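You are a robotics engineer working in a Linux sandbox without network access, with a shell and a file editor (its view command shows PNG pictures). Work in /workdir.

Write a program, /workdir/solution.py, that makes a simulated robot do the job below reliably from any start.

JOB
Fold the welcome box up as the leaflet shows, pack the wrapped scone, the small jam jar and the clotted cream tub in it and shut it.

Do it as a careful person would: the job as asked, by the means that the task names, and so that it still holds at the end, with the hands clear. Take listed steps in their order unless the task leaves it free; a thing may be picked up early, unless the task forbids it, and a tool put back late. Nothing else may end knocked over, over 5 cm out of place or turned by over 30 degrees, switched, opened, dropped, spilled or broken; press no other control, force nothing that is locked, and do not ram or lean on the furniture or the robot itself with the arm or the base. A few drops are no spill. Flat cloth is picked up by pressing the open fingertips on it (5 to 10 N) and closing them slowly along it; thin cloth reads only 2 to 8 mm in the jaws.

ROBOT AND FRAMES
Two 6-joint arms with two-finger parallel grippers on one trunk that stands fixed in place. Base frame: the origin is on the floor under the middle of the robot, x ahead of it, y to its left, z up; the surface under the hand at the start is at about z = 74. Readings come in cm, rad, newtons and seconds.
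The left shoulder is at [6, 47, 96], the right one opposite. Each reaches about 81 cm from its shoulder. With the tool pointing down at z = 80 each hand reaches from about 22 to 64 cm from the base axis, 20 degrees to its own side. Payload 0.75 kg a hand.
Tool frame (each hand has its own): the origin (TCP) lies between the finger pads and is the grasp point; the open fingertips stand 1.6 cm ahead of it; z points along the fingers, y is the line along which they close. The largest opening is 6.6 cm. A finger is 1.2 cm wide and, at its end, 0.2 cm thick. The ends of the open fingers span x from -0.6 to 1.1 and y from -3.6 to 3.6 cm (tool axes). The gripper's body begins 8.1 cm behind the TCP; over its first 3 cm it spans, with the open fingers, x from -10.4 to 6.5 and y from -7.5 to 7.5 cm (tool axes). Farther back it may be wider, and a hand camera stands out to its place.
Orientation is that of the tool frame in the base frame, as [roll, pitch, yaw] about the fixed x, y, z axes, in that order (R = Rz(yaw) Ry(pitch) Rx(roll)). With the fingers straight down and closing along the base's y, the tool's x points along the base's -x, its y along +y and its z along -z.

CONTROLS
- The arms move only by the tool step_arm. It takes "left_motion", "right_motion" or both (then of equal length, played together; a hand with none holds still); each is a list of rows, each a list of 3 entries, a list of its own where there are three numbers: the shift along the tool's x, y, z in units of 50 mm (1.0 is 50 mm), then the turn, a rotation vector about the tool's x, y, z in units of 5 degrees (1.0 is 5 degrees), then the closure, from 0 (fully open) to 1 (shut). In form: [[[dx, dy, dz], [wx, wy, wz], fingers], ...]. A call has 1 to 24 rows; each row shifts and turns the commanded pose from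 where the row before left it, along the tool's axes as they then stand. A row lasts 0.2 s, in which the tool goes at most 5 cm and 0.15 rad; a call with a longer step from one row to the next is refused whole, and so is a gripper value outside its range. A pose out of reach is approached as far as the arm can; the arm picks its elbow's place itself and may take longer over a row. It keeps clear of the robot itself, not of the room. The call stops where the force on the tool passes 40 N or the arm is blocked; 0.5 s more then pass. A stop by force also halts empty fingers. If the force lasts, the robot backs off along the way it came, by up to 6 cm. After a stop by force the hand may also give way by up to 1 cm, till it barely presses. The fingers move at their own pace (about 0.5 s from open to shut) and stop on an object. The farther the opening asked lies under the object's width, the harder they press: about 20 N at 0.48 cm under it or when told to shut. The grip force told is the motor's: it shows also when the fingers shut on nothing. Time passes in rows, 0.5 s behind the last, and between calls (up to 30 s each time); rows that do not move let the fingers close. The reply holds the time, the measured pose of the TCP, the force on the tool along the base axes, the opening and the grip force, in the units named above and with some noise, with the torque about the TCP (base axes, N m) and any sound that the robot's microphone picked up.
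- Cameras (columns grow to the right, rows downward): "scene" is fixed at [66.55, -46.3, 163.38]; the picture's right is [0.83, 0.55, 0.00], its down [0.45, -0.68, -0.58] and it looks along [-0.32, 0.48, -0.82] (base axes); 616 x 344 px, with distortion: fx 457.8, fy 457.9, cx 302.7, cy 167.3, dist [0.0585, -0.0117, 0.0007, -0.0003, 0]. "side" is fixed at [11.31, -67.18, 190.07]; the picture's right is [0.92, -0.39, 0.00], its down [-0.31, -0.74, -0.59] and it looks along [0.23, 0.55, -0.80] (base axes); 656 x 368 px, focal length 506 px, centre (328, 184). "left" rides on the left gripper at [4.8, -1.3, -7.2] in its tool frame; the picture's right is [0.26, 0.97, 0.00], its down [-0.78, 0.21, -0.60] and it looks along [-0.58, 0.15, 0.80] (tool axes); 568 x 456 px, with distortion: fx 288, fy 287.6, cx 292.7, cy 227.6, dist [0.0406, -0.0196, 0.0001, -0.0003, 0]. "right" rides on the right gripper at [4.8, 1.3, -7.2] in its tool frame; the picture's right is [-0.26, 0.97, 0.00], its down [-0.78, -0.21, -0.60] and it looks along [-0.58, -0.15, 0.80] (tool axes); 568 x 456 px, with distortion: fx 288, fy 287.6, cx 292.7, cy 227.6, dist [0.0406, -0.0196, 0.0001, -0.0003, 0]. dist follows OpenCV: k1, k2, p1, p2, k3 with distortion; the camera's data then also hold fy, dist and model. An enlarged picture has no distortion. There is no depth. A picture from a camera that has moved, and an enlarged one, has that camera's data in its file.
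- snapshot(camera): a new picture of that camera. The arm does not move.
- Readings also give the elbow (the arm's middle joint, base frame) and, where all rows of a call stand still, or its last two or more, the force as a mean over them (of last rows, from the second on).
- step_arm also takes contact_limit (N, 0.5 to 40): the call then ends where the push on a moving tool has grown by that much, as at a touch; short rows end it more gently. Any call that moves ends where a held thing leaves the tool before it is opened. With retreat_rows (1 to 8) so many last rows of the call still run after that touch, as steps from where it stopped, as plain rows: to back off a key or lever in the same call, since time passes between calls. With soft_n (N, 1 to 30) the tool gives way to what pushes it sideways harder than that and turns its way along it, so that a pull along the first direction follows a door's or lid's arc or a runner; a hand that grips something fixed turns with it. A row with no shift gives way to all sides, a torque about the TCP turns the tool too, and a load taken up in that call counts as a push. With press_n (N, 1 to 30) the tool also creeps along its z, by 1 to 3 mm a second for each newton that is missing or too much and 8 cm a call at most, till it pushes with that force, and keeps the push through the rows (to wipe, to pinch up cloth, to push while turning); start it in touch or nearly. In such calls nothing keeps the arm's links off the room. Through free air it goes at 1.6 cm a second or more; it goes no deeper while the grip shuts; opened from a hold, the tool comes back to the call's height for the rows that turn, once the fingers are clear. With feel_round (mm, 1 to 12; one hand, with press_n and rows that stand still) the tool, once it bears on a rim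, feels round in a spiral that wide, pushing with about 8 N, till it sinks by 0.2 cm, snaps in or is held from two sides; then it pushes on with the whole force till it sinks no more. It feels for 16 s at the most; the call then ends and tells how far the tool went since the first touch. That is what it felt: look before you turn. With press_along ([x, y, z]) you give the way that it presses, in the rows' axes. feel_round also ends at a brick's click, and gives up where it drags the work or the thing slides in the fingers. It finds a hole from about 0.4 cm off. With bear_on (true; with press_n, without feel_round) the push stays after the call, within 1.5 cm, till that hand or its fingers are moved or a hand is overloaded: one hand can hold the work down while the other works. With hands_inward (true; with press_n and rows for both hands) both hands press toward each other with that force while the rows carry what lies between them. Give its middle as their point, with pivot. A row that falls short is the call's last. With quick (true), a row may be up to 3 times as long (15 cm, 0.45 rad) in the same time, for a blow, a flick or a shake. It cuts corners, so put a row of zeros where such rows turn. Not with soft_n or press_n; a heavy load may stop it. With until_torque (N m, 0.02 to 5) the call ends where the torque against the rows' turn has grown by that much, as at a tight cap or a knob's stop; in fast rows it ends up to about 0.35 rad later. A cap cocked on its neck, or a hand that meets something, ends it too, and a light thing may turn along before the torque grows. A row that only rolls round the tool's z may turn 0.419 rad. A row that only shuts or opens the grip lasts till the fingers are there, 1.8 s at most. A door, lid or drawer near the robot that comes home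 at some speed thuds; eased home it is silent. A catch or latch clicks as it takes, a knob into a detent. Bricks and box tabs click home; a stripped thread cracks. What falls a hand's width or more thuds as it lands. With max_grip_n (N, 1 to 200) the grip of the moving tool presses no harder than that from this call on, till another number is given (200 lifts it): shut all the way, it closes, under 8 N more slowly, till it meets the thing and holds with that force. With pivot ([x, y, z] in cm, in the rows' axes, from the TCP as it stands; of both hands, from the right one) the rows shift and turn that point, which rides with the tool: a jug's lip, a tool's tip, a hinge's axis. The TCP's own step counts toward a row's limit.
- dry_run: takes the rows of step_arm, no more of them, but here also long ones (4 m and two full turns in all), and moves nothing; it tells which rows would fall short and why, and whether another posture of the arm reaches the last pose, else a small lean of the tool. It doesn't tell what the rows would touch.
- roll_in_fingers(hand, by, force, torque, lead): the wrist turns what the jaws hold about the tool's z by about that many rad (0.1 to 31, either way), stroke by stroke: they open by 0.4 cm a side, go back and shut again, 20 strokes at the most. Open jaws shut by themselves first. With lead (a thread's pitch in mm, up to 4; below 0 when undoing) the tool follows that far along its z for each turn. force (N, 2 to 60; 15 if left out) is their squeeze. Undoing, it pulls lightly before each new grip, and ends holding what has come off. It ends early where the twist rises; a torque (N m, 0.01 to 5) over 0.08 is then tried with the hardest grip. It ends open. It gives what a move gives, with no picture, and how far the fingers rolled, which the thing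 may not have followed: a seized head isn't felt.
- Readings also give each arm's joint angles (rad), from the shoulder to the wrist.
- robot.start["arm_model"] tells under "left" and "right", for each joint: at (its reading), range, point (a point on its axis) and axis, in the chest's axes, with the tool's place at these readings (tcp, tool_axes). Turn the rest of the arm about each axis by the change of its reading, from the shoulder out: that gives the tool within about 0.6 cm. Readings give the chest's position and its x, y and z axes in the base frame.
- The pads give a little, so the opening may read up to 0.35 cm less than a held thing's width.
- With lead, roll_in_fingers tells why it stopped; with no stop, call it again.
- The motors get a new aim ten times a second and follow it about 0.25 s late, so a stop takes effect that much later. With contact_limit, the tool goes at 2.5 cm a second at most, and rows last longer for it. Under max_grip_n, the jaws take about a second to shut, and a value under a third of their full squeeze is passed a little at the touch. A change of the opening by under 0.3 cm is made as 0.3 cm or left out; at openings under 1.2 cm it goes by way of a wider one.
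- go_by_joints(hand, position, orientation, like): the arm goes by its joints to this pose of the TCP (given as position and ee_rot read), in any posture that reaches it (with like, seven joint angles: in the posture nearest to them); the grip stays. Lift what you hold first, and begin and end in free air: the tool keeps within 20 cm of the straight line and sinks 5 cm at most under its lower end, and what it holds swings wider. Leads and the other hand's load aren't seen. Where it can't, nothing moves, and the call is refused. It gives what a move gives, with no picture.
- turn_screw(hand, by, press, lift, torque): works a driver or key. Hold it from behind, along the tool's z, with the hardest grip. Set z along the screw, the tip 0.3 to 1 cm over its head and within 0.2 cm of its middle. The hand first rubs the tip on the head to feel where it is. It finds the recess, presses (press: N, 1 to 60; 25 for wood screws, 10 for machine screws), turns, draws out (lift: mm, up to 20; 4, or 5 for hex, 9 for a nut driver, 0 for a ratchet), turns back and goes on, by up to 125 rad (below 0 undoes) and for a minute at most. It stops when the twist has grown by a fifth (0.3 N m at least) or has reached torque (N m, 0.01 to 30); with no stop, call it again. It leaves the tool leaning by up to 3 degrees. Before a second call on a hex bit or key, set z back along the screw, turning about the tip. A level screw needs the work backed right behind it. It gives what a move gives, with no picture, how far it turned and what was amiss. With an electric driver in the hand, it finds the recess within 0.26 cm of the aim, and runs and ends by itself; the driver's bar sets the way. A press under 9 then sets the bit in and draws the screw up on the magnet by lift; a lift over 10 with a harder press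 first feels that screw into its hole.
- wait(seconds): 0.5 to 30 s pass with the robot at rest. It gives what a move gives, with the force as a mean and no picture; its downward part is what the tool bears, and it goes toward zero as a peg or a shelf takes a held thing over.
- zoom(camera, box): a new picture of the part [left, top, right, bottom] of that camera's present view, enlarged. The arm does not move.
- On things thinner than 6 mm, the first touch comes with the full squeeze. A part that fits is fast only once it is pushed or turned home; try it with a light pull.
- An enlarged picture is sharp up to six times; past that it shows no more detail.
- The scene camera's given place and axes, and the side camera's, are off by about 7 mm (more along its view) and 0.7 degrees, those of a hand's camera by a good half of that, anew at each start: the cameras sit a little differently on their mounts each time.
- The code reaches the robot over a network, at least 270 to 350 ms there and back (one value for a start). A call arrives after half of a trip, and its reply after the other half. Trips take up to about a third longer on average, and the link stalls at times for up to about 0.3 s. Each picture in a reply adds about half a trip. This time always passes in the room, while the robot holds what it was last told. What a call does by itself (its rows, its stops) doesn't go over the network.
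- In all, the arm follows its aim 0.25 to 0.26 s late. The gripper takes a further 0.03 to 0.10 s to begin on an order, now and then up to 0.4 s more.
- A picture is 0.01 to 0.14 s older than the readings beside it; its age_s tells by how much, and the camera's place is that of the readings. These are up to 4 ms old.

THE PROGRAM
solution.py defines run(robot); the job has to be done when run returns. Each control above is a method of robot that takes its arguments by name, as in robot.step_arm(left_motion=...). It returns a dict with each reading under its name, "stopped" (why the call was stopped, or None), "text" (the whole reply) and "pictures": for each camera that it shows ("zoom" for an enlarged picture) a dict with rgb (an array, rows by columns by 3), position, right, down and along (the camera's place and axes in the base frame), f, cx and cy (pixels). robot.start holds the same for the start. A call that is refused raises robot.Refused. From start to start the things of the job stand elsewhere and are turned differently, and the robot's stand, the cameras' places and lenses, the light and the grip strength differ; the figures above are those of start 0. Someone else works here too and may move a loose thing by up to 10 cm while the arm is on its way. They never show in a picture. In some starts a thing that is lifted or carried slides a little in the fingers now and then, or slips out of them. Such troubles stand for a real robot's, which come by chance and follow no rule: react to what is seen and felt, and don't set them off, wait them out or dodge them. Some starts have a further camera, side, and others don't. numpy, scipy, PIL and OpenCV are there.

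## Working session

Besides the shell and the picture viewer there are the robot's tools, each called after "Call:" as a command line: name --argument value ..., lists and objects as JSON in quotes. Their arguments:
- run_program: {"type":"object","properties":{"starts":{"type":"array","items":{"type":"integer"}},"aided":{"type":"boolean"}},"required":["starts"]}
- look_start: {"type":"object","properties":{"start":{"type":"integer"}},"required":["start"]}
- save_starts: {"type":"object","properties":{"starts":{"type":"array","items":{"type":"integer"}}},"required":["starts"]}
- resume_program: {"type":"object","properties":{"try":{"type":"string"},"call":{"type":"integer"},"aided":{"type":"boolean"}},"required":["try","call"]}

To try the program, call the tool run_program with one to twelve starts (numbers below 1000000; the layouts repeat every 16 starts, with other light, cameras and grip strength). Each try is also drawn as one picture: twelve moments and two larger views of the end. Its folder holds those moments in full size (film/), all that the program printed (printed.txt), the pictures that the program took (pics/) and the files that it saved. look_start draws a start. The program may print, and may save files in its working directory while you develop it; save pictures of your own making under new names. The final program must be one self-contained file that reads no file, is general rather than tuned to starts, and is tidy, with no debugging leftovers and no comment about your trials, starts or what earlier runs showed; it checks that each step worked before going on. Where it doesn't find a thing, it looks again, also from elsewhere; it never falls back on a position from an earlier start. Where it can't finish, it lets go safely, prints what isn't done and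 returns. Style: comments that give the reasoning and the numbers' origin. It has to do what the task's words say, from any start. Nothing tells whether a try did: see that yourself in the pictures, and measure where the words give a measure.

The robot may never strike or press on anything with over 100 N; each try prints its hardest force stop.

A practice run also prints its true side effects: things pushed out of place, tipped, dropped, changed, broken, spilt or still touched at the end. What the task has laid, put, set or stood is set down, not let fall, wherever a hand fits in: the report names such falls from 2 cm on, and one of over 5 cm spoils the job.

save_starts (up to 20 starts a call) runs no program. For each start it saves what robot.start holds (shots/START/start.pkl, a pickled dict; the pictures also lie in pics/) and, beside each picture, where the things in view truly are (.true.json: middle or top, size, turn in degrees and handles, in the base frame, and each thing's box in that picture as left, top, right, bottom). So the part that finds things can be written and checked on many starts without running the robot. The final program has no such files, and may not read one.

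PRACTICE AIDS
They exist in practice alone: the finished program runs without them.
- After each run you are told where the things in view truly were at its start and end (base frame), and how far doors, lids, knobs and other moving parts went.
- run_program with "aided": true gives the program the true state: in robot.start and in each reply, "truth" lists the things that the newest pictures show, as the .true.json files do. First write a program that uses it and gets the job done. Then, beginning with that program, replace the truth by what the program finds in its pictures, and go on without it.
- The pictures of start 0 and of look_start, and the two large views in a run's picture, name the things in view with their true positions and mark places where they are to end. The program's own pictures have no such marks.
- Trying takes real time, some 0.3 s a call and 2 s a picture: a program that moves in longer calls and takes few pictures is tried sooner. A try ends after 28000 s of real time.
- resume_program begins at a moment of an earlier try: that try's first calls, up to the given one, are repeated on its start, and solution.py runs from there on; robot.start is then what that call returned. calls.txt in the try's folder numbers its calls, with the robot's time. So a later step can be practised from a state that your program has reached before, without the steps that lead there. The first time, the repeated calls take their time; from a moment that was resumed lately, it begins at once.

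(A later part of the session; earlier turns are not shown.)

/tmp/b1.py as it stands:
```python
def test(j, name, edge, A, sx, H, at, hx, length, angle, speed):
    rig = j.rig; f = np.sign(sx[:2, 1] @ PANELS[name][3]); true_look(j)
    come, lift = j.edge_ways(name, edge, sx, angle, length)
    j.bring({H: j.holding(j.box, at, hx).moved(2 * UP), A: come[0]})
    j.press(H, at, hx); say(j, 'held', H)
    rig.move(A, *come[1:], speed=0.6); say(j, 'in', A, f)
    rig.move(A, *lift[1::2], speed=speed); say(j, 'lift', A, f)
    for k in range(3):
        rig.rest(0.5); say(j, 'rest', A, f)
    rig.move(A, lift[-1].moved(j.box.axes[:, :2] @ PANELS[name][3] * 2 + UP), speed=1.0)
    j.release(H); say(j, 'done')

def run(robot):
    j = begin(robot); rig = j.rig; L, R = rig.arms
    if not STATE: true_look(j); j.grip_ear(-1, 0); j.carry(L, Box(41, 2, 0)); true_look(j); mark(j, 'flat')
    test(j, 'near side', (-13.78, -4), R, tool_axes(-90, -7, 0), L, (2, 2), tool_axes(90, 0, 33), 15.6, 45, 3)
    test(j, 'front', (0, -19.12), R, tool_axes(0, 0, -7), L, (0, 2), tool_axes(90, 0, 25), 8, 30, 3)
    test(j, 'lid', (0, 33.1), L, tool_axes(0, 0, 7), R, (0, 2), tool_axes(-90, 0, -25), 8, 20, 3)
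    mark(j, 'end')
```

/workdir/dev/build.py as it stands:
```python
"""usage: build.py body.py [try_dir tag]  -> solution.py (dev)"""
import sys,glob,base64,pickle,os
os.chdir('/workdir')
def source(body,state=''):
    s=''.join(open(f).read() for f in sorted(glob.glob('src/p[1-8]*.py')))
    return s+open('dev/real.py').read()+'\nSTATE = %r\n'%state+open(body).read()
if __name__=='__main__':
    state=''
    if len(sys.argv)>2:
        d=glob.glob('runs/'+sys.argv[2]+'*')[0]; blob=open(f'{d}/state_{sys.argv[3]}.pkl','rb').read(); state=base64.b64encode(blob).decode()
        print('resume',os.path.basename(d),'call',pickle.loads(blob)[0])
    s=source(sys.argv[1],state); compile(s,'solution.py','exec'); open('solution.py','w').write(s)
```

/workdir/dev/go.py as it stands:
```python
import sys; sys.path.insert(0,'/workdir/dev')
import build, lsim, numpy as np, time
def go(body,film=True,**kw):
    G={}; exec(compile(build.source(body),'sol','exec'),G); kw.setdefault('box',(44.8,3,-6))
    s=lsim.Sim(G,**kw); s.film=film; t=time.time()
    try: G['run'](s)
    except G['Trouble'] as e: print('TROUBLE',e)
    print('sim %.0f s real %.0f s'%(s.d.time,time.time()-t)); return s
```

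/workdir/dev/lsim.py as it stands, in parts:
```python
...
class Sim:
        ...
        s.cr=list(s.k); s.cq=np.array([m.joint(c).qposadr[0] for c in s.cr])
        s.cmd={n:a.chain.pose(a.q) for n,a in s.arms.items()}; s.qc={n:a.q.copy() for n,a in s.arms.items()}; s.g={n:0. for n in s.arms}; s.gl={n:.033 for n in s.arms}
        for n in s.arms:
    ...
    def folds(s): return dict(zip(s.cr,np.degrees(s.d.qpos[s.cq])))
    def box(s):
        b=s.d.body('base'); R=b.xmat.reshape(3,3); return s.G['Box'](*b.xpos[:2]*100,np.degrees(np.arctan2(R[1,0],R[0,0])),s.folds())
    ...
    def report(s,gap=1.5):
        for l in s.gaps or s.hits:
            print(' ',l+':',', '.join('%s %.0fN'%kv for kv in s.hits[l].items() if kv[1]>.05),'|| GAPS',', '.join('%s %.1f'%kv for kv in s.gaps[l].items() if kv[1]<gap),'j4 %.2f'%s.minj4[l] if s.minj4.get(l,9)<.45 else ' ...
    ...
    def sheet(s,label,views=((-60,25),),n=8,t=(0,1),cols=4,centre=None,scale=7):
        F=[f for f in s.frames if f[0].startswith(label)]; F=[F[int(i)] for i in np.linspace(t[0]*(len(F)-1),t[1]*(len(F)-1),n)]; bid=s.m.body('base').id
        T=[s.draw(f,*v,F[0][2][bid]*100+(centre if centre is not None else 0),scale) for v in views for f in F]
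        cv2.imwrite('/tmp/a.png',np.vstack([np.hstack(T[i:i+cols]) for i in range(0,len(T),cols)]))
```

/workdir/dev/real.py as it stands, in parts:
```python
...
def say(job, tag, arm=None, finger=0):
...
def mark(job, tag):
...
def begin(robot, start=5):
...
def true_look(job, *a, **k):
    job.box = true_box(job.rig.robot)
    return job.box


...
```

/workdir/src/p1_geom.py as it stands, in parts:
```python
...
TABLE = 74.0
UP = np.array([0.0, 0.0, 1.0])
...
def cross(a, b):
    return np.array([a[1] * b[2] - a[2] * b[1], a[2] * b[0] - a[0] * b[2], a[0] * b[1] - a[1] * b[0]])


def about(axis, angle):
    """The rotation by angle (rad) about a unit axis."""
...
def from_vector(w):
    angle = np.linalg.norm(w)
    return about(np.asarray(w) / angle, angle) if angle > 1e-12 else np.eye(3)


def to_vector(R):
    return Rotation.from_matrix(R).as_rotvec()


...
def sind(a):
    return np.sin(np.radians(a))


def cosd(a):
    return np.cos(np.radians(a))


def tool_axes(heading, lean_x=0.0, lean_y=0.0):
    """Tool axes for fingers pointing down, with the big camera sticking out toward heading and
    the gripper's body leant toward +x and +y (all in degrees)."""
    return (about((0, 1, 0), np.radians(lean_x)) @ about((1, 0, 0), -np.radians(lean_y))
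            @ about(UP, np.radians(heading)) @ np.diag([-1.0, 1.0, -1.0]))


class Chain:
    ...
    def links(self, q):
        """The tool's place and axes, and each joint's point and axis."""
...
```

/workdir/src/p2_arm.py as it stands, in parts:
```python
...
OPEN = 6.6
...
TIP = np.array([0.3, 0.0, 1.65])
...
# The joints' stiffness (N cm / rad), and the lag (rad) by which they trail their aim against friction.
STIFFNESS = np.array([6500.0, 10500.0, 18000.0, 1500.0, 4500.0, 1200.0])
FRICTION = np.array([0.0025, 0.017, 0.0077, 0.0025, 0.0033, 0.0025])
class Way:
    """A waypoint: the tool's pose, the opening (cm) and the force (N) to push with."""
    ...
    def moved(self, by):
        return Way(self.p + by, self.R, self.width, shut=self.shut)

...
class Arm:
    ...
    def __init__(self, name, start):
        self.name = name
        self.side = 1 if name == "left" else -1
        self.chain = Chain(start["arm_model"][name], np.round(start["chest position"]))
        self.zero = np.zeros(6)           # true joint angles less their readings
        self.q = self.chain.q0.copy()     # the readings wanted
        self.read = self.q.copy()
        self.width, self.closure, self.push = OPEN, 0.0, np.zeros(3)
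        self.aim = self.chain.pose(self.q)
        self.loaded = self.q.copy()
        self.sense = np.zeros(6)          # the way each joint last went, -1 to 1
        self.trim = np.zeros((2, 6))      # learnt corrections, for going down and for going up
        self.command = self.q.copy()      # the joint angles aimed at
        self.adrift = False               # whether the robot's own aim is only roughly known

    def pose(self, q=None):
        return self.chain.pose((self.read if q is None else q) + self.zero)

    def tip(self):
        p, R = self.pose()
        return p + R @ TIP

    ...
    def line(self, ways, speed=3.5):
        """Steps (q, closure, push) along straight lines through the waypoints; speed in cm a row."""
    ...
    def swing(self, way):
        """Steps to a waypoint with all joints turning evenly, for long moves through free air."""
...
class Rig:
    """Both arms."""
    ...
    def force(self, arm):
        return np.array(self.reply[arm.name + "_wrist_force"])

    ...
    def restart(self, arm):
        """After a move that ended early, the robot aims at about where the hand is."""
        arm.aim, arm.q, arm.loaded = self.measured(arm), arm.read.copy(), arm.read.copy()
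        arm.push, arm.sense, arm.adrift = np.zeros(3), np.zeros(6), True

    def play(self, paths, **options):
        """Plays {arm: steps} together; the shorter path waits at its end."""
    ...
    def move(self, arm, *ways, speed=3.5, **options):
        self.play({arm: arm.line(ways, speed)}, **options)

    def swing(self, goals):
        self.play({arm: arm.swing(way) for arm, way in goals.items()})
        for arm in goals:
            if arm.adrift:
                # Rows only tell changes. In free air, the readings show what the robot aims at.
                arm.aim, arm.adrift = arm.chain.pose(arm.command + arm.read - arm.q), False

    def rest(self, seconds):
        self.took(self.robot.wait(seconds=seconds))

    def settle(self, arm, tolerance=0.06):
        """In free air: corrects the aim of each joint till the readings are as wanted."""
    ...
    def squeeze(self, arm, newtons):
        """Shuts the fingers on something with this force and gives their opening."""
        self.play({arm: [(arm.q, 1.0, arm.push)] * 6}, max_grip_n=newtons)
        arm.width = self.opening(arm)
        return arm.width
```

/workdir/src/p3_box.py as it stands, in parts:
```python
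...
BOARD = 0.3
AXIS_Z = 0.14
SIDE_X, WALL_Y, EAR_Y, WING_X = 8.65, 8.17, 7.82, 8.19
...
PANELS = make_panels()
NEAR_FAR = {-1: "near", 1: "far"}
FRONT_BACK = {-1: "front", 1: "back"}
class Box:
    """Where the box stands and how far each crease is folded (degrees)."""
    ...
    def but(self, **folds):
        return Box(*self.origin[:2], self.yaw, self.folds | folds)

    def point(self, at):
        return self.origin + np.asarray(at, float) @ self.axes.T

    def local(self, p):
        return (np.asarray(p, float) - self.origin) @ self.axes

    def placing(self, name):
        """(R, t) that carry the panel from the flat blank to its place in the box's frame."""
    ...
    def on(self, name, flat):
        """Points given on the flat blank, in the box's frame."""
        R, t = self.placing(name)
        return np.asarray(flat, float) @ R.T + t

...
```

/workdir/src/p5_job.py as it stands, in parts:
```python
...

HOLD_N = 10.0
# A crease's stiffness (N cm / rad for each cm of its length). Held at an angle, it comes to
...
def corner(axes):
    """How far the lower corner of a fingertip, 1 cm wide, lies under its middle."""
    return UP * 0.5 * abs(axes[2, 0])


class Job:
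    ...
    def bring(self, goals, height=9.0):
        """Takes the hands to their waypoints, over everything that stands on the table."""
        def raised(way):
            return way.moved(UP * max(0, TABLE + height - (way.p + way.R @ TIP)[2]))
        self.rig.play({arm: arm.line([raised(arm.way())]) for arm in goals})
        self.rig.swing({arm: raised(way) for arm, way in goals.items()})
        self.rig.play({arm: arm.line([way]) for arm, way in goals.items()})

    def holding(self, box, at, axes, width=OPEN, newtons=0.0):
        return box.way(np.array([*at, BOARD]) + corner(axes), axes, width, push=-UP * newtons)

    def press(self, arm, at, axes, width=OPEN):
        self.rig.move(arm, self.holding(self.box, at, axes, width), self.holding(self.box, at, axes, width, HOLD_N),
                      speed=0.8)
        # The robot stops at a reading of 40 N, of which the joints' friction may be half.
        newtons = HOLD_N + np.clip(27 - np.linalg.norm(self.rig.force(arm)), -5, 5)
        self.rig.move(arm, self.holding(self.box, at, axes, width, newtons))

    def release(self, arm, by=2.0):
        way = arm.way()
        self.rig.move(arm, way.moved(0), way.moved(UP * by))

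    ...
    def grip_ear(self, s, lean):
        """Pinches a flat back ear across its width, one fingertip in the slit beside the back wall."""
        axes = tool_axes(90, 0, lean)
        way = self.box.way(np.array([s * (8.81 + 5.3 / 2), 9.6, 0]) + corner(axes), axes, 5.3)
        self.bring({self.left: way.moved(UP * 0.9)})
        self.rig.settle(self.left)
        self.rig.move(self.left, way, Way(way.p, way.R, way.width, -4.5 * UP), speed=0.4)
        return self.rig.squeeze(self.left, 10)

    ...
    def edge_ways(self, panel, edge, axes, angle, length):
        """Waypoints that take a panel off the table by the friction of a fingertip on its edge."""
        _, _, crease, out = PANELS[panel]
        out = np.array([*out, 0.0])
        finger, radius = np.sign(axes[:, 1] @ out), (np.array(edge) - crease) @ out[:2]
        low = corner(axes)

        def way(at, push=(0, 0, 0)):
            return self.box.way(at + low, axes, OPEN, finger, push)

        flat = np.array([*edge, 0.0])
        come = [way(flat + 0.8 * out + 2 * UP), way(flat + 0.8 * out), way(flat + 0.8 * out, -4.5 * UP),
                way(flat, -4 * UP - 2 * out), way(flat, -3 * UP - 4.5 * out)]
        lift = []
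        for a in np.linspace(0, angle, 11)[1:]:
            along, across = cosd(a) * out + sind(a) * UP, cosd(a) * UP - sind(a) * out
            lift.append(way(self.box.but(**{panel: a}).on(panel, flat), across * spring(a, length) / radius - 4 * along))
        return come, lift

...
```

Call:
resume_program --try "028_start5" --call 11 --aided true

```text
start 5: the program ran to its end; ended at 41 s after 15 calls; force stops 0; side effects: cream tea box is still touched; cream tea box left side is still touched; picture: runs/030_start5/film.png
truly, at the start (base frame, cm): welcome box middle [44.8, 3.0, 74.1], turned -6.0 degrees; wrapped scone middle [61.6, -16.2, 75.5], turned 135.0 degrees; welcome box inside top [44.8, 3.2, 74.3], turned -6.0 degrees; small jam jar middle [44.7, -21.6, 75.6], turned 63.0 degrees; clotted cream tub middle [38.3, -30.2, 75.3], turned -17.0 degrees; welcome box left side middle [33.6, 4.3, 74.1], turned to -0.0 degrees (shut 90.0, open 0.0); welcome box left back ear middle [34.8, 15.0, 74.1], turned to 0.0 degrees (shut 90.0, open 0.0); welcome box back wall middle [46.0, 13.8, 74.1], turned to -0.0 degrees (shut 90.0, open 0.0); welcome box left front ear middle [32.4, -6.4, 74.1], turned to -0.0 degrees (shut 90.0, open 0.0); welcome box front wall middle [43.6, -7.7, 74.1], turned to -0.0 degrees (shut 90.0, open 0.0); welcome box inner wall middle [43.0, -13.6, 74.1], turned to -0.0 degrees (shut 90.0, open 0.0); welcome box left lid wing middle [37.0, 25.5, 74.1], turned to 0.0 degrees (shut 90.0, open 0.0); welcome box wall top middle [43.3, -10.7, 74.1], turned to -0.0 degrees (shut 90.0, open 0.0); welcome box lid middle [47.2, 24.0, 74.1], turned to 0.0 degrees (shut 90.0, open 0.0); welcome box right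 side middle [56.1, 1.8, 74.1], turned to -0.0 degrees (shut 90.0, open 0.0); welcome box right back ear middle [57.2, 12.5, 74.1], turned to 0.0 degrees (shut 90.0, open 0.0)
truly, at the end (base frame, cm): welcome box middle [41.7, 2.6, 74.1], turned 3.0 degrees; wrapped scone middle [61.6, -16.2, 75.5], turned 135.0 degrees; welcome box inside top [41.7, 2.7, 74.3], turned 3.0 degrees; small jam jar middle [44.7, -21.6, 75.6], turned 63.0 degrees; clotted cream tub middle [38.3, -30.2, 75.3], turned -17.0 degrees; welcome box left side middle [30.5, 2.1, 74.8], turned to 13.7 degrees (shut 90.0, open 0.0); welcome box left front ear middle [31.0, -8.7, 74.8], turned to 0.2 degrees (shut 90.0, open 0.0); welcome box back wall middle [41.2, 13.4, 74.1], turned to 0.0 degrees (shut 90.0, open 0.0); welcome box right side middle [53.0, 3.1, 74.2], turned to 0.0 degrees (shut 90.0, open 0.0); welcome box right back ear middle [52.5, 13.8, 74.2], turned to 0.0 degrees (shut 90.0, open 0.0); welcome box front wall middle [42.2, -8.3, 74.2], turned to 0.0 degrees (shut 90.0, open 0.0); welcome box wall top middle [42.3, -11.3, 74.2], turned to 0.0 degrees (shut 90.0, open 0.0); welcome box left back ear middle [30.0, 12.8, 74.8], turned to 0.2 degrees (shut 90.0, open 0.0); welcome box inner wall middle [42.5, -14.2, 74.2], turned to 0.0 degrees (shut 90.0, open 0.0); welcome box right front ear middle [53.5, -7.7, 74.2], turned to 0.2 degrees (shut 90.0, open 0.0); welcome box lid middle [40.8, 23.7, 74.1], turned to -0.0 degrees (shut 90.0, open 0.0)
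truly, parts that move: welcome box left side turns from 90 (shut) to 0 (open) degrees: -0 at the start, -0.1 to 13.7 on the way, 13.7 at the end; welcome box left back ear turns from 90 (shut) to 0 (open) degrees: 0 at the start, 0 to 0.2 on the way, 0.2 at the end; welcome box back wall turns from 90 (shut) to 0 (open) degrees: -0 at the start, -0.1 to -0 on the way, 0 at the end; welcome box left front ear turns from 90 (shut) to 0 (open) degrees: -0 at the start, -0 to 0.2 on the way, 0.2 at the end; welcome box front wall turns from 90 (shut) to 0 (open) degrees: -0 at the start, -0 to 0.1 on the way, 0 at the end; welcome box inner wall turns from 90 (shut) to 0 (open) degrees: -0 at the start, -0 to -0 on the way, 0 at the end; welcome box left lid wing turns from 90 (shut) to 0 (open) degrees: 0 at the start, 0 to 0 on the way, 0 at the end; welcome box wall top turns from 90 (shut) to 0 (open) degrees: -0 at the start, -0 to -0 on the way, 0 at the end
air F[1, 1, 3] e[-1, 15, 16, 18, -17, -27] tau[74, 157, 82, -2, -5, 6]
0 F[-10, 8, 5] e[-1, 11, 2, 9, -15, -12] tau[-145, 18, -319, 44, -228, 7] [43.05  3.97 74.51]
3 F[1, -2, 11] e[-1, 26, 18, -15, -6, -5] tau[-31, 632, 380, -104, 15, -12] [43.13  3.93 74.47]
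6 F[6, -7, 15] e[-2, 42, 21, -30, 0, -7] tau[12, 989, 751, -189, 127, -22] [43.09  3.93 74.42]
9 F[7, -7, 21] e[-2, 58, 26, -42, 2, -14] tau[34, 1327, 946, -231, 124, -25] [43.09  3.96 74.4 ]
R F[-2, -6, 3] e[3, 3, 9, 6, -16, -5] tau[20, 14, -169, -9, -140, -2] [-11.12  -4.08   0.59]
     L F[6, -6, 22] e[-2, 58, 26, -42, 2, -14] tau[22, 1352, 925, -223, 109, -21] [43.09  3.96 74.4 ]
R F[3, 3, 14] e[4, 23, 18, 15, -4, -4] tau[76, 773, 491, 37, 71, 2] [-11.12  -4.07   0.49]
     L F[6, -6, 21] e[-2, 59, 26, -42, 2, -14] tau[6, 1318, 917, -221, 106, -19] [43.11  3.95 74.46]
R F[-16, -15, 14] e[-27, 26, -11, -11, -6, 2] tau[-391, 326, -379, -159, -366, 18] [-11.    -3.99   0.55]
     L F[6, -7, 20] e[-2, 59, 24, -42, 2, -14] tau[-18, 1290, 907, -226, 103, -21] [43.05  3.99 74.4 ]
R F[-14, -4, -1] e[-33, -21, -15, -19, -8, 4] tau[-517, -283, -416, -206, -198, -1] [-10.1   -4.21   0.6 ]
     L F[7, -5, 17] e[5, 59, 24, -35, 0, -16] tau[148, 1109, 819, -187, 167, -31] [43.32  4.33 74.35]
R F[-11, -3, -7] e[-23, -45, -10, -14, -6, 3] tau[-424, -510, -455, -176, -125, 5] [-9.91 -4.21  0.82]
     L F[7, -2, 23] e[6, 59, 24, -33, 0, -16] tau[220, 1396, 893, -185, 106, -17] [43.36  4.39 74.34]
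R F[-11, -4, -8] e[-29, -47, -10, -12, -9, 4] tau[-450, -559, -498, -164, -137, 18] [-9.93 -4.3   1.09]
     L F[6, -4, 22] e[6, 59, 24, -35, 0, -16] tau[83, 1337, 887, -200, 92, -17] [43.36  4.37 74.35]
R F[-11, 0, -8] e[-31, -49, -10, -11, -7, 5] tau[-543, -478, -360, -181, -60, 20] [-9.9  -4.27  1.4 ]
     L F[7, -3, 23] e[6, 59, 24, -35, 0, -16] tau[169, 1372, 902, -201, 109, -25] [43.36  4.37 74.35]
R F[-11, -3, -8] e[-31, -49, -8, -13, -8, 5] tau[-453, -550, -486, -166, -129, 14] [-9.78 -4.23  1.82]
     L F[5, -3, 22] e[6, 59, 24, -35, 0, -16] tau[94, 1343, 861, -192, 82, -17] [43.36  4.37 74.35]
end  box(41.7 2.6 2.7 t0) ns=14
[[16925.1, 28.0], [17931.5, 192.4], [37197.8, -105.7], [4111.6, -68.4], [16700.5, 64.7], [1173.4, 2.8]]
```

```bash
cd /workdir; python3 - <<'E'
s=open('src/p2_arm.py').read()
s=s.replace("        self.aim = self.chain.pose(self.q)\n","        # At the start the robot aims straight down, and the hand hangs 0.65 cm under that aim.\n        self.aim = (self.chain.p0 + 0.65 * UP, tool_axes(0))\n")
s=s.replace("STIFFNESS = np.array([6500.0, 10500.0, 18000.0, 1500.0, 4500.0, 1200.0])","STIFFNESS = np.array([15000.0, 20000.0, 35000.0, 4500.0, 12000.0, 1500.0])")
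open('src/p2_arm.py','w').write(s)
s=open('dev/lsim.py').read()
s=s.replace("s.cmd={n:a.chain.pose(a.q) for n,a in s.arms.items()}","s.cmd={n:a.aim for n,a in s.arms.items()}")
open('dev/lsim.py','w').write(s)
E
cat > /tmp/b2.py <<'E'
def run(robot):
    j = begin(robot); rig = j.rig; L, R = rig.arms; out = []; j.box = Box(0, 0, 0)
    def log(arm, k, push):
        p, Rm, pts, axs = arm.chain.links(arm.read); r = rig.reply
        F = np.array(r[arm.name + '_wrist_force']); T = 100 * np.array(r[arm.name + '_torque'])
        out.append((k, arm.command - arm.read, -(np.cross(axs, p - pts) @ F + axs @ T), F, np.array(push, float), arm.tip(), arm.q - arm.read))
    for k, (arm, at, ax) in enumerate(((L, (30, 42), tool_axes(60, 0, 25)), (R, (28, -22), tool_axes(-90, 0, -30)), (R, (53, -27), tool_axes(0, -15, 0)))):
        def way(push, z=0): return j.box.way(np.array([*at, z]) + corner(ax), ax, 0.0, 0, push)
        j.bring({arm: way((0, 0, 0), 1.5)}); log(arm, k, (0, 0, 0))
        rig.move(arm, way((0, 0, 0), 0.7)); log(arm, k, (0, 0, 0))
        for push in ((0, 0, -3), (0, 0, -7), (0, 0, -11), (0, 0, -15), (5, 0, -15), (-5, 0, -15), (0, 5, -15), (0, -5, -15), (0, 0, -15), (0, 0, -9), (0, 0, -4)):
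            rig.move(arm, way(push), speed=0.8); log(arm, k, push)
        j.release(arm); log(arm, k, (0, 0, 0))
    pickle.dump(out, open('log.pkl', 'wb'))
E
python3 dev/build.py /tmp/b2.py
```

```text
(no output)
```

Call:
run_program --starts '[5]' --aided true

```text
start 5: the program ran to its end; ended at 68 s after 48 calls; force stops 0; side effects: none; picture: runs/031_start5/film.png
truly, at the start (base frame, cm): welcome box middle [44.8, 3.0, 74.1], turned -6.0 degrees; wrapped scone middle [61.6, -16.2, 75.5], turned 135.0 degrees; welcome box inside top [44.8, 3.2, 74.3], turned -6.0 degrees; small jam jar middle [44.7, -21.6, 75.6], turned 63.0 degrees; clotted cream tub middle [38.3, -30.2, 75.3], turned -17.0 degrees; welcome box left side middle [33.6, 4.3, 74.1], turned to -0.0 degrees (shut 90.0, open 0.0); welcome box left back ear middle [34.8, 15.0, 74.1], turned to 0.0 degrees (shut 90.0, open 0.0); welcome box back wall middle [46.0, 13.8, 74.1], turned to -0.0 degrees (shut 90.0, open 0.0); welcome box left front ear middle [32.4, -6.4, 74.1], turned to -0.0 degrees (shut 90.0, open 0.0); welcome box front wall middle [43.6, -7.7, 74.1], turned to -0.0 degrees (shut 90.0, open 0.0); welcome box inner wall middle [43.0, -13.6, 74.1], turned to -0.0 degrees (shut 90.0, open 0.0); welcome box left lid wing middle [37.0, 25.5, 74.1], turned to 0.0 degrees (shut 90.0, open 0.0); welcome box wall top middle [43.3, -10.7, 74.1], turned to -0.0 degrees (shut 90.0, open 0.0); welcome box lid middle [47.2, 24.0, 74.1], turned to 0.0 degrees (shut 90.0, open 0.0); welcome box right side middle [56.1, 1.8, 74.1], turned to -0.0 degrees (shut 90.0, open 0.0); welcome box right back ear middle [57.2, 12.5, 74.1], turned to 0.0 degrees (shut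 90.0, open 0.0)
truly, at the end (base frame, cm): welcome box middle [44.8, 3.0, 74.1], turned -6.0 degrees; wrapped scone middle [61.6, -16.2, 75.5], turned 135.0 degrees; welcome box inside top [44.8, 3.2, 74.3], turned -6.0 degrees; small jam jar middle [44.7, -21.6, 75.6], turned 63.0 degrees; clotted cream tub middle [38.3, -30.2, 75.3], turned -17.0 degrees; welcome box inner wall middle [43.0, -13.6, 74.1], turned to -0.0 degrees (shut 90.0, open 0.0); welcome box right front ear middle [54.9, -8.9, 74.1], turned to -0.0 degrees (shut 90.0, open 0.0); welcome box left lid wing middle [37.0, 25.5, 74.1], turned to 0.0 degrees (shut 90.0, open 0.0); welcome box wall top middle [43.3, -10.7, 74.1], turned to -0.0 degrees (shut 90.0, open 0.0); welcome box lid flap middle [48.2, 33.8, 74.1], turned to 0.0 degrees (shut 90.0, open 0.0); welcome box front wall middle [43.6, -7.7, 74.1], turned to -0.0 degrees (shut 90.0, open 0.0); welcome box lid middle [47.2, 24.0, 74.1], turned to 0.0 degrees (shut 90.0, open 0.0); welcome box left back ear middle [34.8, 15.0, 74.1], turned to 0.0 degrees (shut 90.0, open 0.0); welcome box right side middle [56.1, 1.8, 74.1], turned to -0.0 degrees (shut 90.0, open 0.0); welcome box left front ear middle [32.4, -6.4, 74.1], turned to -0.0 degrees (shut 90.0, open 0.0); welcome box back wall middle [46.0, 13.8, 74.1], turned to -0.0 degrees (shut 90.0, open 0.0)
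truly, parts that move: welcome box left side turns from 90 (shut) to 0 (open) degrees: -0 at the start, -0 to -0 on the way, -0 at the end; welcome box left back ear turns from 90 (shut) to 0 (open) degrees: 0 at the start, 0 to 0 on the way, 0 at the end; welcome box back wall turns from 90 (shut) to 0 (open) degrees: -0 at the start, -0 to -0 on the way, -0 at the end; welcome box left front ear turns from 90 (shut) to 0 (open) degrees: -0 at the start, -0 to -0 on the way, -0 at the end; welcome box front wall turns from 90 (shut) to 0 (open) degrees: -0 at the start, -0 to -0 on the way, -0 at the end; welcome box inner wall turns from 90 (shut) to 0 (open) degrees: -0 at the start, -0 to -0 on the way, -0 at the end; welcome box left lid wing turns from 90 (shut) to 0 (open) degrees: 0 at the start, 0 to 0 on the way, 0 at the end; welcome box wall top turns from 90 (shut) to 0 (open) degrees: -0 at the start, -0 to -0 on the way, -0 at the end
```

```bash
cd /workdir; python3 - <<'E'
import pickle,glob,numpy as np
o=pickle.load(open(sorted(glob.glob('runs/*'))[-1]+'/log.pkl','rb'))
np.set_printoptions(suppress=True,linewidth=200)
for k,e,t,F,p,tip,d in o: print(k,p.astype(int),F.round().astype(int),tip.round(2),(d*1000).round().astype(int))
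for k in range(3):
    E=np.array([x[1] for x in o if x[0]==k]);T=np.array([x[2] for x in o if x[0]==k])
    print([(int(np.polyfit(E[:,j],T[:,j],1)[0]),round(np.corrcoef(E[:,j],T[:,j])[0,1],2).item()) for j in range(6)])
E
```

```text
0 [0 0 0] [3 1 4] [30.03 41.92 75.87] [  3   4   1  -4 -11   6]
0 [0 0 0] [-7  0  6] [30.12 41.96 75.01] [ 3  2  1 -8 -5  8]
0 [ 0  0 -3] [-6  1  7] [30.08 41.97 74.21] [  3  -1   1 -11  -4  11]
0 [ 0  0 -7] [ 1 -1  9] [30.12 41.99 74.16] [  3  -3   2 -13  -2  13]
0 [  0   0 -11] [ 5  4 17] [30.15 41.99 74.15] [  3  -3   1 -18   0  25]
0 [  0   0 -15] [ 4  3 21] [30.16 42.   74.14] [  3  -3   1 -18   1  22]
0 [  5   0 -15] [-9 -2  8] [30.09 41.97 74.13] [ 0 -3  2 -9  0 11]
0 [ -5   0 -15] [12  2 19] [30.09 41.97 74.13] [ 0 -3  2 -9  0 15]
0 [  0   5 -15] [-4 -2 10] [30.08 41.95 74.12] [-2 -3  2 -8  1 15]
0 [  0  -5 -15] [ 3  9 19] [30.08 41.97 74.12] [  0  -3   1 -11   1  13]
0 [  0   0 -15] [-7 -1 11] [30.11 41.98 74.12] [-3 -3  4 -1  1  1]
0 [ 0  0 -9] [-1  0 -2] [30.17 41.92 74.15] [-3 -3  4 -9  0  8]
0 [ 0  0 -4] [ 0  1 -3] [30.29 41.82 74.19] [ -5  -3   6 -15  -2   6]
0 [0 0 0] [ 6  1 -8] [29.91 41.85 75.99] [ -2 -10  -1 -13   1   7]
1 [0 0 0] [-5 -5  5] [ 28.17 -22.08  75.59] [  3  -6  -2 -31   5  37]
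1 [0 0 0] [-6 -3  5] [ 28.15 -22.02  74.7 ] [  3 -11  -1 -41   1  49]
1 [ 0  0 -3] [-16 -15  29] [ 28.16 -21.98  74.38] [  4   3  -2 -16  -3  24]
1 [ 0  0 -7] [-3 -5 23] [ 28.19 -21.99  74.38] [  6   2  -2 -19  -5  33]
1 [  0   0 -11] [-3 -6 28] [ 28.22 -21.98  74.39] [  6   2  -2 -23  -5  34]
1 [  0   0 -15] [-5 -6 30] [ 28.19 -21.99  74.38] [  6   2  -2 -19  -5  27]
1 [  5   0 -15] [-10  -9  18] [ 28.26 -21.99  74.38] [  4   3  -2 -24   0  34]
1 [ -5   0 -15] [ 6 -4 24] [ 28.31 -21.93  74.38] [  3   2  -1 -31   0  40]
1 [  0   5 -15] [ -4 -10  12] [ 28.34 -21.94  74.38] [  4   2   3 -10   0  15]
1 [  0  -5 -15] [-2  2 28] [ 28.33 -21.95  74.38] [  4   2  -1 -31   0  36]
1 [  0   0 -15] [ -6 -11  19] [ 28.34 -21.94  74.38] [  4   2   1 -21   0  26]
1 [ 0  0 -9] [ -6 -12  14] [ 28.38 -21.91  74.4 ] [  4   2   3 -16   0  22]
1 [ 0  0 -4] [-5 -4  2] [ 28.35 -21.79  74.43] [ -1   3   3 -23   2  24]
1 [0 0 0] [ 6  4 -7] [ 28.03 -21.99  75.89] [ -1 -13  -4 -54   5  56]
2 [0 0 0] [3 2 4] [ 52.97 -27.18  75.2 ] [ 3 -8 -2  1  6 -5]
2 [0 0 0] [2 0 5] [ 52.95 -27.23  74.37] [ 3 -9 -2  3  5 -7]
2 [ 0  0 -3] [-4 -2 17] [ 53.   -27.2   74.21] [ 2  4 -4  6  0 -9]
2 [ 0  0 -7] [-6 -2 21] [ 52.98 -27.18  74.19] [ 5  4 -4 -9  1  5]
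2 [  0   0 -11] [-5 -4 24] [ 52.96 -27.16  74.19] [  5   4  -4 -11   1   6]
2 [  0   0 -15] [ 0 -1 27] [ 53.   -27.22  74.21] [ 3  4 -4  3  0 -8]
2 [  5   0 -15] [-18  -7  13] [ 52.98 -27.19  74.24] [ 5  5 -4 -9  0  6]
2 [ -5   0 -15] [ 5 -2 28] [ 53.04 -27.14  74.25] [ 3  4 -2 -2  0 -1]
2 [  0   5 -15] [-13 -14  13] [ 53.   -27.19  74.23] [ 5  4 -2 -8 -2  5]
2 [  0  -5 -15] [-3  4 27] [ 53.   -27.23  74.15] [ 3  2 -2  3 -2 -2]
2 [  0   0 -15] [-9 -7 15] [ 52.98 -27.19  74.23] [ 3  4 -2 -1 -4 -1]
2 [ 0  0 -9] [-8 -5  7] [ 53.   -27.15  74.28] [ 3  4  0 -4 -6  3]
2 [ 0  0 -4] [-6 -3  0] [ 53.03 -26.78  74.33] [-2  4  1 -8  1  5]
2 [0 0 0] [ 6  3 -6] [ 52.99 -26.76  75.89] [-3 -7  3 -5  5 -2]
[(11977, 0.77), (14420, 0.84), (35709, 0.97), (4912, 0.77), (13046, 0.88), (245, 0.26)]
[(17227, 0.9), (16530, 0.94), (28432, 0.9), (3150, 0.79), (11532, 0.94), (47, 0.11)]
[(16464, 0.98), (20080, 0.98), (45393, 0.98), (4135, 0.84), (18052, 0.86), (683, 0.56)]
```

```bash
cd /workdir; python3 - <<'E'
s=open('src/p2_arm.py').read()
s=s.replace("        self.adrift = False               # whether the robot's own aim is only roughly known\n","        self.checks = 1                   # how often the robot's own aim was checked against the readings\n")
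s=s.replace("arm.push, arm.sense, arm.adrift = np.zeros(3), np.zeros(6), True","arm.push, arm.sense, arm.checks = np.zeros(3), np.zeros(6), 0")
a=s.index("    def swing(self, goals):"); b=s.index("    def rest(self")
s=s[:a]+'''    def swing(self, goals):
        for arm in goals:
            arm.trim[:] = 0
        self.play({arm: arm.swing(way) for arm, way in goals.items()})
        for arm in goals:
            # Rows only tell changes. In free air, the readings show what the robot aims at.
            arm.checks = min(arm.checks + 1, 4)
            (p0, R0), (p, R) = arm.aim, arm.chain.pose(arm.command + arm.read - arm.q)
            arm.aim = (p0 + (p - p0) / arm.checks, R0 @ from_vector(to_vector(R0.T @ R) / arm.checks))

'''+s[b:]
s=s.replace("hangs 0.65 cm under that aim","hangs about 0.5 cm under that aim").replace("self.chain.p0 + 0.65 * UP","self.chain.p0 + 0.5 * UP")
open('src/p2_arm.py','w').write(s)
s=open('src/p5_job.py').read()
s=s.replace("HOLD_N = 10.0","HOLD_N = 17.0")
s=s.replace("""        # The robot stops at a reading of 40 N, of which the joints' friction may be half.
        newtons = HOLD_N + np.clip(27 - np.linalg.norm(self.rig.force(arm)), -5, 5)
        self.rig.move(arm, self.holding(self.box, at, axes, width, newtons))
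""","")
s=s.replace("-4.5 * UP), speed=0.4)","-6 * UP), speed=0.4)")
s=s.replace("way(flat + 0.8 * out, -4.5 * UP),\n                way(flat, -4 * UP - 2 * out), way(flat, -3 * UP - 4.5 * out)]","way(flat + 0.8 * out, -5 * UP),\n                way(flat, -5 * UP - 3 * out), way(flat, -4 * UP - 6 * out)]").replace("/ radius - 4 * along))","/ radius - 6 * along))")
open('src/p5_job.py','w').write(s)
E
python3 dev/build.py /tmp/b1.py
```

```text
(no output)
```

Call:
run_program --starts '[5]' --aided true

```text
start 5: the program ran to its end; ended at 83 s after 44 calls; force stops 0; side effects: none; picture: runs/032_start5/film.png
truly, at the start (base frame, cm): welcome box middle [44.8, 3.0, 74.1], turned -6.0 degrees; wrapped scone middle [61.6, -16.2, 75.5], turned 135.0 degrees; welcome box inside top [44.8, 3.2, 74.3], turned -6.0 degrees; small jam jar middle [44.7, -21.6, 75.6], turned 63.0 degrees; clotted cream tub middle [38.3, -30.2, 75.3], turned -17.0 degrees; welcome box left side middle [33.6, 4.3, 74.1], turned to -0.0 degrees (shut 90.0, open 0.0); welcome box left back ear middle [34.8, 15.0, 74.1], turned to 0.0 degrees (shut 90.0, open 0.0); welcome box back wall middle [46.0, 13.8, 74.1], turned to -0.0 degrees (shut 90.0, open 0.0); welcome box left front ear middle [32.4, -6.4, 74.1], turned to -0.0 degrees (shut 90.0, open 0.0); welcome box front wall middle [43.6, -7.7, 74.1], turned to -0.0 degrees (shut 90.0, open 0.0); welcome box inner wall middle [43.0, -13.6, 74.1], turned to -0.0 degrees (shut 90.0, open 0.0); welcome box left lid wing middle [37.0, 25.5, 74.1], turned to 0.0 degrees (shut 90.0, open 0.0); welcome box wall top middle [43.3, -10.7, 74.1], turned to -0.0 degrees (shut 90.0, open 0.0); welcome box lid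 middle [47.2, 24.0, 74.1], turned to 0.0 degrees (shut 90.0, open 0.0); welcome box right side middle [56.1, 1.8, 74.1], turned to -0.0 degrees (shut 90.0, open 0.0); welcome box right back ear middle [57.2, 12.5, 74.1], turned to 0.0 degrees (shut 90.0, open 0.0)
truly, at the end (base frame, cm): welcome box middle [41.4, 2.4, 74.2], turned 1.0 degrees; wrapped scone middle [61.6, -16.2, 75.5], turned 135.0 degrees; welcome box inside top [41.4, 2.5, 74.3], turned 1.0 degrees; small jam jar middle [44.7, -21.6, 75.6], turned 63.0 degrees; clotted cream tub middle [38.3, -30.2, 75.3], turned -17.0 degrees; welcome box lid flap middle [41.1, 33.3, 74.2], turned to 0.8 degrees (shut 90.0, open 0.0); welcome box back wall middle [41.3, 13.2, 74.2], turned to -0.0 degrees (shut 90.0, open 0.0); welcome box left side middle [30.1, 2.2, 74.3], turned to 2.4 degrees (shut 90.0, open 0.0); welcome box right side middle [52.7, 2.5, 74.2], turned to 0.0 degrees (shut 90.0, open 0.0); welcome box front wall middle [41.5, -8.5, 74.2], turned to 0.7 degrees (shut 90.0, open 0.0); welcome box lid middle [41.2, 23.5, 74.1], turned to 0.0 degrees (shut 90.0, open 0.0); welcome box left back ear middle [30.0, 13.0, 74.3], turned to 0.2 degrees (shut 90.0, open 0.0); welcome box right back ear middle [52.6, 13.2, 74.2], turned to 0.0 degrees (shut 90.0, open 0.0); welcome box wall top middle [41.6, -11.5, 74.2], turned to -0.4 degrees (shut 90.0, open 0.0); welcome box left lid wing middle [31.0, 23.7, 74.2], turned to 0.0 degrees (shut 90.0, open 0.0); welcome box left front ear middle [30.2, -8.5, 74.3], turned to 0.2 degrees (shut 90.0, open 0.0)
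truly, parts that move: welcome box left side turns from 90 (shut) to 0 (open) degrees: -0 at the start, -0.8 to 2.4 on the way, 2.4 at the end; welcome box left back ear turns from 90 (shut) to 0 (open) degrees: 0 at the start, -0.5 to 0.2 on the way, 0.2 at the end; welcome box back wall turns from 90 (shut) to 0 (open) degrees: -0 at the start, -0.4 to 3.4 on the way, -0 at the end; welcome box left front ear turns from 90 (shut) to 0 (open) degrees: -0 at the start, -0 to 0.2 on the way, 0.2 at the end; welcome box front wall turns from 90 (shut) to 0 (open) degrees: -0 at the start, -0 to 0.7 on the way, 0.7 at the end; welcome box inner wall turns from 90 (shut) to 0 (open) degrees: -0 at the start, -0.2 to -0 on the way, -0.2 at the end; welcome box left lid wing turns from 90 (shut) to 0 (open) degrees: 0 at the start, 0 to 0 on the way, 0 at the end; welcome box wall top turns from 90 (shut) to 0 (open) degrees: -0 at the start, -0.4 to -0 on the way, -0.4 at the end
[flat call 11 t=21]
held tip[2.03, 2.02, 0.37] F[2, -4, 23] w6.35 box(41.1 2.2 0.0 t0) 
in tip[-13.98, -4.09, 0.17] F[-13, -14, 0] w6.60 box(41.2 2.3 0.2 t0) 
lift tip[-11.51, -4.25, 3.49] F[-2, -2, -5] w6.60 box(41.3 2.3 0.9 t0) ns=2
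rest tip[-11.48, -4.19, 3.57] F[-1, -2, -5] w6.60 box(41.3 2.3 0.9 t0) ns=2
rest tip[-11.42, -4.1, 3.72] F[0, -1, -5] w6.60 box(41.3 2.3 0.9 t0) ns=2
rest tip[-11.42, -4.2, 3.72] F[-1, 0, -5] w6.60 box(41.3 2.4 0.9 t0) ns=2
done  box(41.3 2.3 0.8 t0) ns=2
held tip[-0.21, 1.91, 0.41] F[-4, 3, 20] w6.36 box(41.3 2.3 0.8 t0) ns=2
in tip[-0.06, -19.15, 0.26] F[-10, -17, -1] w6.60 box(41.3 2.4 0.8 t0) ns=2
lift tip[-0.43, -17.13, 5.4] F[-2, -2, -6] w6.60 box(41.3 2.4 0.9 t0) front=1 ns=2
rest tip[-0.43, -17.0, 5.5] F[0, 0, -6] w6.60 box(41.3 2.4 0.9 t0) front=1 ns=2
rest tip[-0.47, -17.03, 5.5] F[1, 0, -6] w6.60 box(41.3 2.4 0.9 t0) front=1 ns=2
rest tip[-0.39, -16.96, 5.65] F[2, 1, -6] w6.60 box(41.3 2.4 0.9 t0) front=1 ns=2
done  box(41.4 2.4 0.9 t0) front=1 ns=2
held tip[-0.01, 2.14, 0.57] F[10, 9, 26] w6.58 box(41.4 2.4 0.8 t0) front=1 ns=2
in tip[-0.33, 33.28, -0.1] F[-3, 11, -4] w6.58 box(41.4 2.4 0.8 t0) front=1 ns=2
lift tip[-0.19, 32.21, 6.67] F[-3, 12, -5] w6.58 box(41.4 2.4 0.8 t0) front=1 back=3 lid=14 flap=5 ns=2
rest tip[-0.15, 32.18, 6.74] F[-2, 11, -6] w6.58 box(41.4 2.4 0.8 t0) front=1 back=3 lid=15 flap=5 ns=2
rest tip[-0.16, 32.18, 6.82] F[-1, 11, -4] w6.58 box(41.4 2.4 0.8 t0) front=1 back=3 lid=15 flap=5 ns=2
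rest tip[-0.12, 32.28, 6.86] F[-1, 11, -5] w6.58 box(41.4 2.3 0.8 t0) front=1 back=3 lid=15 flap=6 ns=2
done  box(41.4 2.4 0.8 t0) front=1 flap=1 ns=2
[end call 44 t=83]
```

```bash
cd /workdir
cat > src/p5_job.py <<'E'


# ---------------------------------------------------------------- the job

HOLD_N = 17.0
# A crease's stiffness (N cm / rad for each cm of its length). Held at an angle, it comes to
# rest at KEEP times that angle less SLACK degrees, within some seconds.
CREASE, KEEP, SLACK = 1.92, 0.623, 4.3
X, Y = np.eye(3)[:2]


def spring(angle, length):
    """The torque (N cm) that holds a crease at this angle a moment after it got there."""
    return CREASE * length * np.radians(0.5 * angle + SLACK)


def corner(axes):
    """How far the lower corner of a fingertip, 1 cm wide, lies under its middle."""
    return UP * 0.5 * abs(axes[2, 0])


def leaning(arm, away, lean_x=0.0):
    """Fingers closing across the box, the hand leant toward its own arm's side, out of the other's way."""
    return tool_axes(90 * arm.side, lean_x, away * arm.side)


class Job:
    def __init__(self, robot):
        self.rig = Rig(robot)
        self.left, self.right = self.rig.arms
        self.box = None

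    # ------------------------------------------------------------ coming, holding and going

    def bring(self, goals, height=9.0):
        """Takes the hands to their waypoints, over everything that stands on the table."""
        def raised(way):
            return way.moved(UP * max(0, TABLE + height - (way.p + way.R @ TIP)[2]))
        self.rig.play({arm: arm.line([raised(arm.way())]) for arm in goals})
        self.rig.swing({arm: raised(way) for arm, way in goals.items()})
        self.rig.play({arm: arm.line([way]) for arm, way in goals.items()})

    def aside(self, arm):
        return Box(0, 0, 0).way((36, 26 * arm.side, 16), leaning(arm, 10), OPEN)

    def holding(self, at, axes, height=0.0, newtons=0.0):
        return self.box.way(np.array([*at, BOARD + height]) + corner(axes), axes, OPEN, push=-UP * newtons)

    def press(self, arm, at, axes):
        self.rig.move(arm, self.holding(at, axes), self.holding(at, axes, 0, HOLD_N), speed=0.8)

    def release(self, arm, by=2.0):
        way = arm.way()
        self.rig.move(arm, way.moved(0), way.moved(UP * by))

    def let_go(self, arm, wider, back):
        way = arm.way()
        wide = Way(way.p, way.R, way.width + wider)
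        self.rig.move(arm, wide, wide, wide, wide.back(back))

    # ------------------------------------------------------------ moving the box

    def carry(self, arm, goal, lift=0.4):
        """Slides the gripped box to the goal."""
        start, way = self.box, arm.way()
        at, axes = start.local(way.p), start.axes.T @ way.R

        def held(f, height):
            box = Box(*(start.origin + f * (goal.origin - start.origin))[:2], start.yaw + f * (goal.yaw - start.yaw))
            return Way(box.point(at) + UP * height, box.axes @ axes, way.width, shut=True)

        self.rig.move(arm, *[held(f, lift) for f in np.linspace(0, 1, 5)], held(1, 0), speed=1.2)
        self.box = Box(*goal.origin[:2], goal.yaw, start.folds)

    def grip_ear(self, s):
        """Pinches a flat back ear across its width, one fingertip in the slit beside the back wall."""
        way = self.box.way((s * (8.81 + 5.3 / 2), 9.6, 0), leaning(self.left, 0), 5.3)
        self.bring({self.left: way.moved(UP * 0.9)})
        self.rig.settle(self.left)
        self.rig.move(self.left, way, Way(way.p, way.R, way.width, -6 * UP), speed=0.4)
        return self.rig.squeeze(self.left, 12)

    def grip_side(self, arm, s, along, lean):
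        """Pinches a standing side by its faces."""
        way = self.box.way(self.box.on(NEAR_FAR[s] + " side", (s * 11.8, along, BOARD / 2)), leaning(arm, lean), 3.0)
        self.bring({arm: way.back(4.0)})
        self.rig.move(arm, way, speed=1.5)
        return self.rig.squeeze(arm, 12)

    # ------------------------------------------------------------ folding

    def tilt_side(self, s):
        """Turns the gripped ear, and the side with it, about the side's crease; the table holds the base level."""
        way, pivot = self.left.way(), self.box.point((s * SIDE_X, 0, AXIS_Z))
        ways = []
        for angle in np.arange(0, 51, 5):
            turn = about(self.box.axes @ Y, -s * np.radians(angle))
            ways.append(Way(pivot + turn @ (way.p - pivot) + UP * 0.2 * min(1, angle / 20), turn @ way.R, way.width, shut=True))
        self.rig.move(self.left, *ways, speed=0.6)
        self.rig.rest(4)
        self.rig.move(self.left, *ways[:4:-1], speed=1.2)
        self.let_go(self.left, 0.6, 3.0)

    def sweep_ways(self, panel, edge, axes, start, end, length):
        """Waypoints that fold a raised panel with the inner face of an open finger, 1 cm beyond its edge."""
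        _, _, crease, out = PANELS[panel]
        out = np.array([*out, 0.0])
        finger, radius = np.sign(axes[:, 1] @ out), (np.array(edge) - crease) @ out[:2]
        slope = np.degrees(np.arctan2(-axes[:, 2] @ out, -axes[2, 2])) + 4
        flat, ways = np.array([*edge, 0.0]), []
        for a in np.linspace(start, end, int((end - start) / 7) + 2):
            along, across = cosd(a) * out + sind(a) * UP, cosd(a) * UP - sind(a) * out
            b = max(a, 90 - slope)
            at = self.box.but(**{panel: a}).on(panel, flat) - 1.2 * (cosd(b) * out + sind(b) * UP)
            at[2] = max(at[2], 0.4 + corner(axes)[2])
            torque = spring(a, length) * min(1, (a - start) / 25)
            ways.append(self.box.way(at, axes, OPEN, finger, across * torque / (radius - 0.6) - 2 * along * (a < 70)))
        return [ways[0].moved(self.box.axes @ out * 1.5)] + ways

    def sweep(self, arm, ways, seconds=5):
        self.rig.move(arm, *ways, speed=0.9)
        self.rig.rest(seconds)
        say(self, 'swept', arm)
        back = [way.moved(0) for way in ways[:-10:-2]]
        self.rig.move(arm, *back, back[-1].moved(UP * 3), speed=2.0)

    def fold_side(self, s):
        name, at, axes = NEAR_FAR[s] + " side", (-2 * s, -2), leaning(self.right, 33)
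        ways = self.sweep_ways(name, (13.78 * s, 2.5), leaning(self.left, 22), self.box.folds[name], 140, 15.6)
        self.bring({self.right: self.holding(at, axes, 2), self.left: ways[0]})
        self.press(self.right, at, axes)
        self.sweep(self.left, ways)
        self.release(self.right)

    def ear_ways(self, arm, s, e, end=135):
        name, ways = f"{NEAR_FAR[s]} {FRONT_BACK[e]} ear", []
        start = self.box.folds[name]
        for a in np.linspace(start - 20, end, int((end - start) / 12) + 3):
            box = self.box.but(**{name: a})
            normal = box.placing(name)[0] @ UP
            at = box.on(name, (s * 10.2, e * (EAR_Y + 4.4), -0.3))
            push = normal * spring(a, 4.7) / 4.4 * (a > start)
            ways.append(self.box.way(at, leaning(arm, 33, -s * 22 * max(0, -cosd(a))), 0.0, 0, push))
        return ways

    def fold_ears(self, e):
        arm, holder = (self.left, self.right) if e > 0 else (self.right, self.left)
        at, axes = (0, -3 * e), leaning(holder, 25)
        for s in (-1, 1):
            ways = self.ear_ways(arm, s, e)
            self.bring({arm: ways[0]} | ({holder: self.holding(at, axes, 2)} if s < 0 else {}))
            if s < 0:
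                self.press(holder, at, axes)
            self.rig.move(arm, *ways, speed=1.0)
            self.rig.rest(4)
            say(self, 'swept', arm)
            self.rig.move(arm, *[way.moved(0) for way in ways[:-8:-2]], speed=2.0)
            say(self, 'ear')
        self.release(holder)
E
cat > /tmp/b1.py <<'E'
STEPS = []
def step(f): STEPS.append(f); return f
@step
def near(j):
    j.grip_ear(-1); say(j, 'grip', j.left); j.carry(j.left, Box(39, 5, 0)); true_look(j); j.tilt_side(-1); true_look(j); say(j, 'tilted'); j.fold_side(-1)
@step
def far(j):
    j.bring({j.right: j.aside(j.right)})
    j.grip_side(j.left, -1, 2, 15); j.carry(j.left, Box(35.5, 5, 0)); j.let_go(j.left, 2.5, 4); true_look(j); say(j, 'moved')
    j.grip_ear(1); say(j, 'grip', j.left); j.tilt_side(1); true_look(j); say(j, 'tilted'); j.fold_side(1)
@step
def fears(j):
    j.bring({j.right: j.aside(j.right)})
    j.grip_side(j.left, 1, 2, 15); j.carry(j.left, Box(38, 5, 0)); j.let_go(j.left, 2.5, 4); true_look(j); say(j, 'moved')
    j.fold_ears(-1)
@step
def bears(j):
    j.fold_ears(1)
def run(robot):
    j = begin(robot); names = [f.__name__ for f in STEPS]
    for f in STEPS[names.index(getattr(j, 'at', names[0])):]:
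        true_look(j); j.at = f.__name__; mark(j, j.at); f(j); say(j, 'END ' + j.at)
    j.at = 'next'; mark(j, 'next')
E
cp /tmp/b1.py dev/body.py; python3 -c "
import sys; sys.path.insert(0,'dev')
from go import *
s=go('dev/body.py'); s.report(); s.sheet('fears',views=((-60,35),(-90,80)),n=8,t=(.35,.95))" | cut -c1-500; python3 dev/build.py dev/body.py
```

```text
grip tip[-11.24, 9.66, -0.01] F[3, -3, 14] w4.67 box(44.6 3.0 -5.9 ) 
tilted  box(39.7 4.7 -1.5 ) ns=22 fw=1 ffe=1
swept tip[-2.86, 2.39, 3.06] F[-25, 17, 20] w6.65 box(39.8 4.7 -1.6 ) ns=134 nfe=-10 nbe=-10 fs=1
END near  box(39.8 4.7 -1.6 ) ns=77
moved  box(35.5 5.1 0.8 ) ns=77
grip tip[11.26, 9.56, 0.02] F[4, -3, 14] w4.67 box(35.7 5.1 0.7 ) ns=77
TROUBLE the left hand cannot reach [46.0, 15.0, 77.0]
sim 52 s real 3 s
  near: back | left finger-1 12N, left finger-1 | table 17N, left finger1 | near back ear 7N, left finger-1 | near back ear 13N, left finger1 | table 6N, base | right finger1 5N, base | right finger-1 6N, left finger1 | near side 16N || GAPS  j4 0.39
  far: left finger1 | near side 10N, left finger-1 | near side 5N, back | left finger1 4N, left finger1 | table 7N, left finger-1 | table 7N, far back ear | left finger1 5N, far back ear | left finger-1 5N || GAPS  Traceback (most recent call last):
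  File "<string>", line 4, in <module>
    s=go('dev/body.py'); s.report(); s.sheet('fears',views=((-60,35),(-90,80)),n=8,t=(.35,.95))
                                     ~~~~~~~^^^^^^^^^^^^^^^^^^^^^^^^^^^^^^^^^^^^^^^^^^^^^^^^^^^
  File "/workdir/dev/lsim.py", line 159, in sheet
    F=[f for f in s.frames if f[0].startswith(label)]; F=[F[int(i)] for i in np.linspace(t[0]*(len(F)-1),t[1]*(len(F)-1),n)]; bid=s.m.body('base').id
                                                          ~^^^^^^^^
IndexError: list index out of range
```

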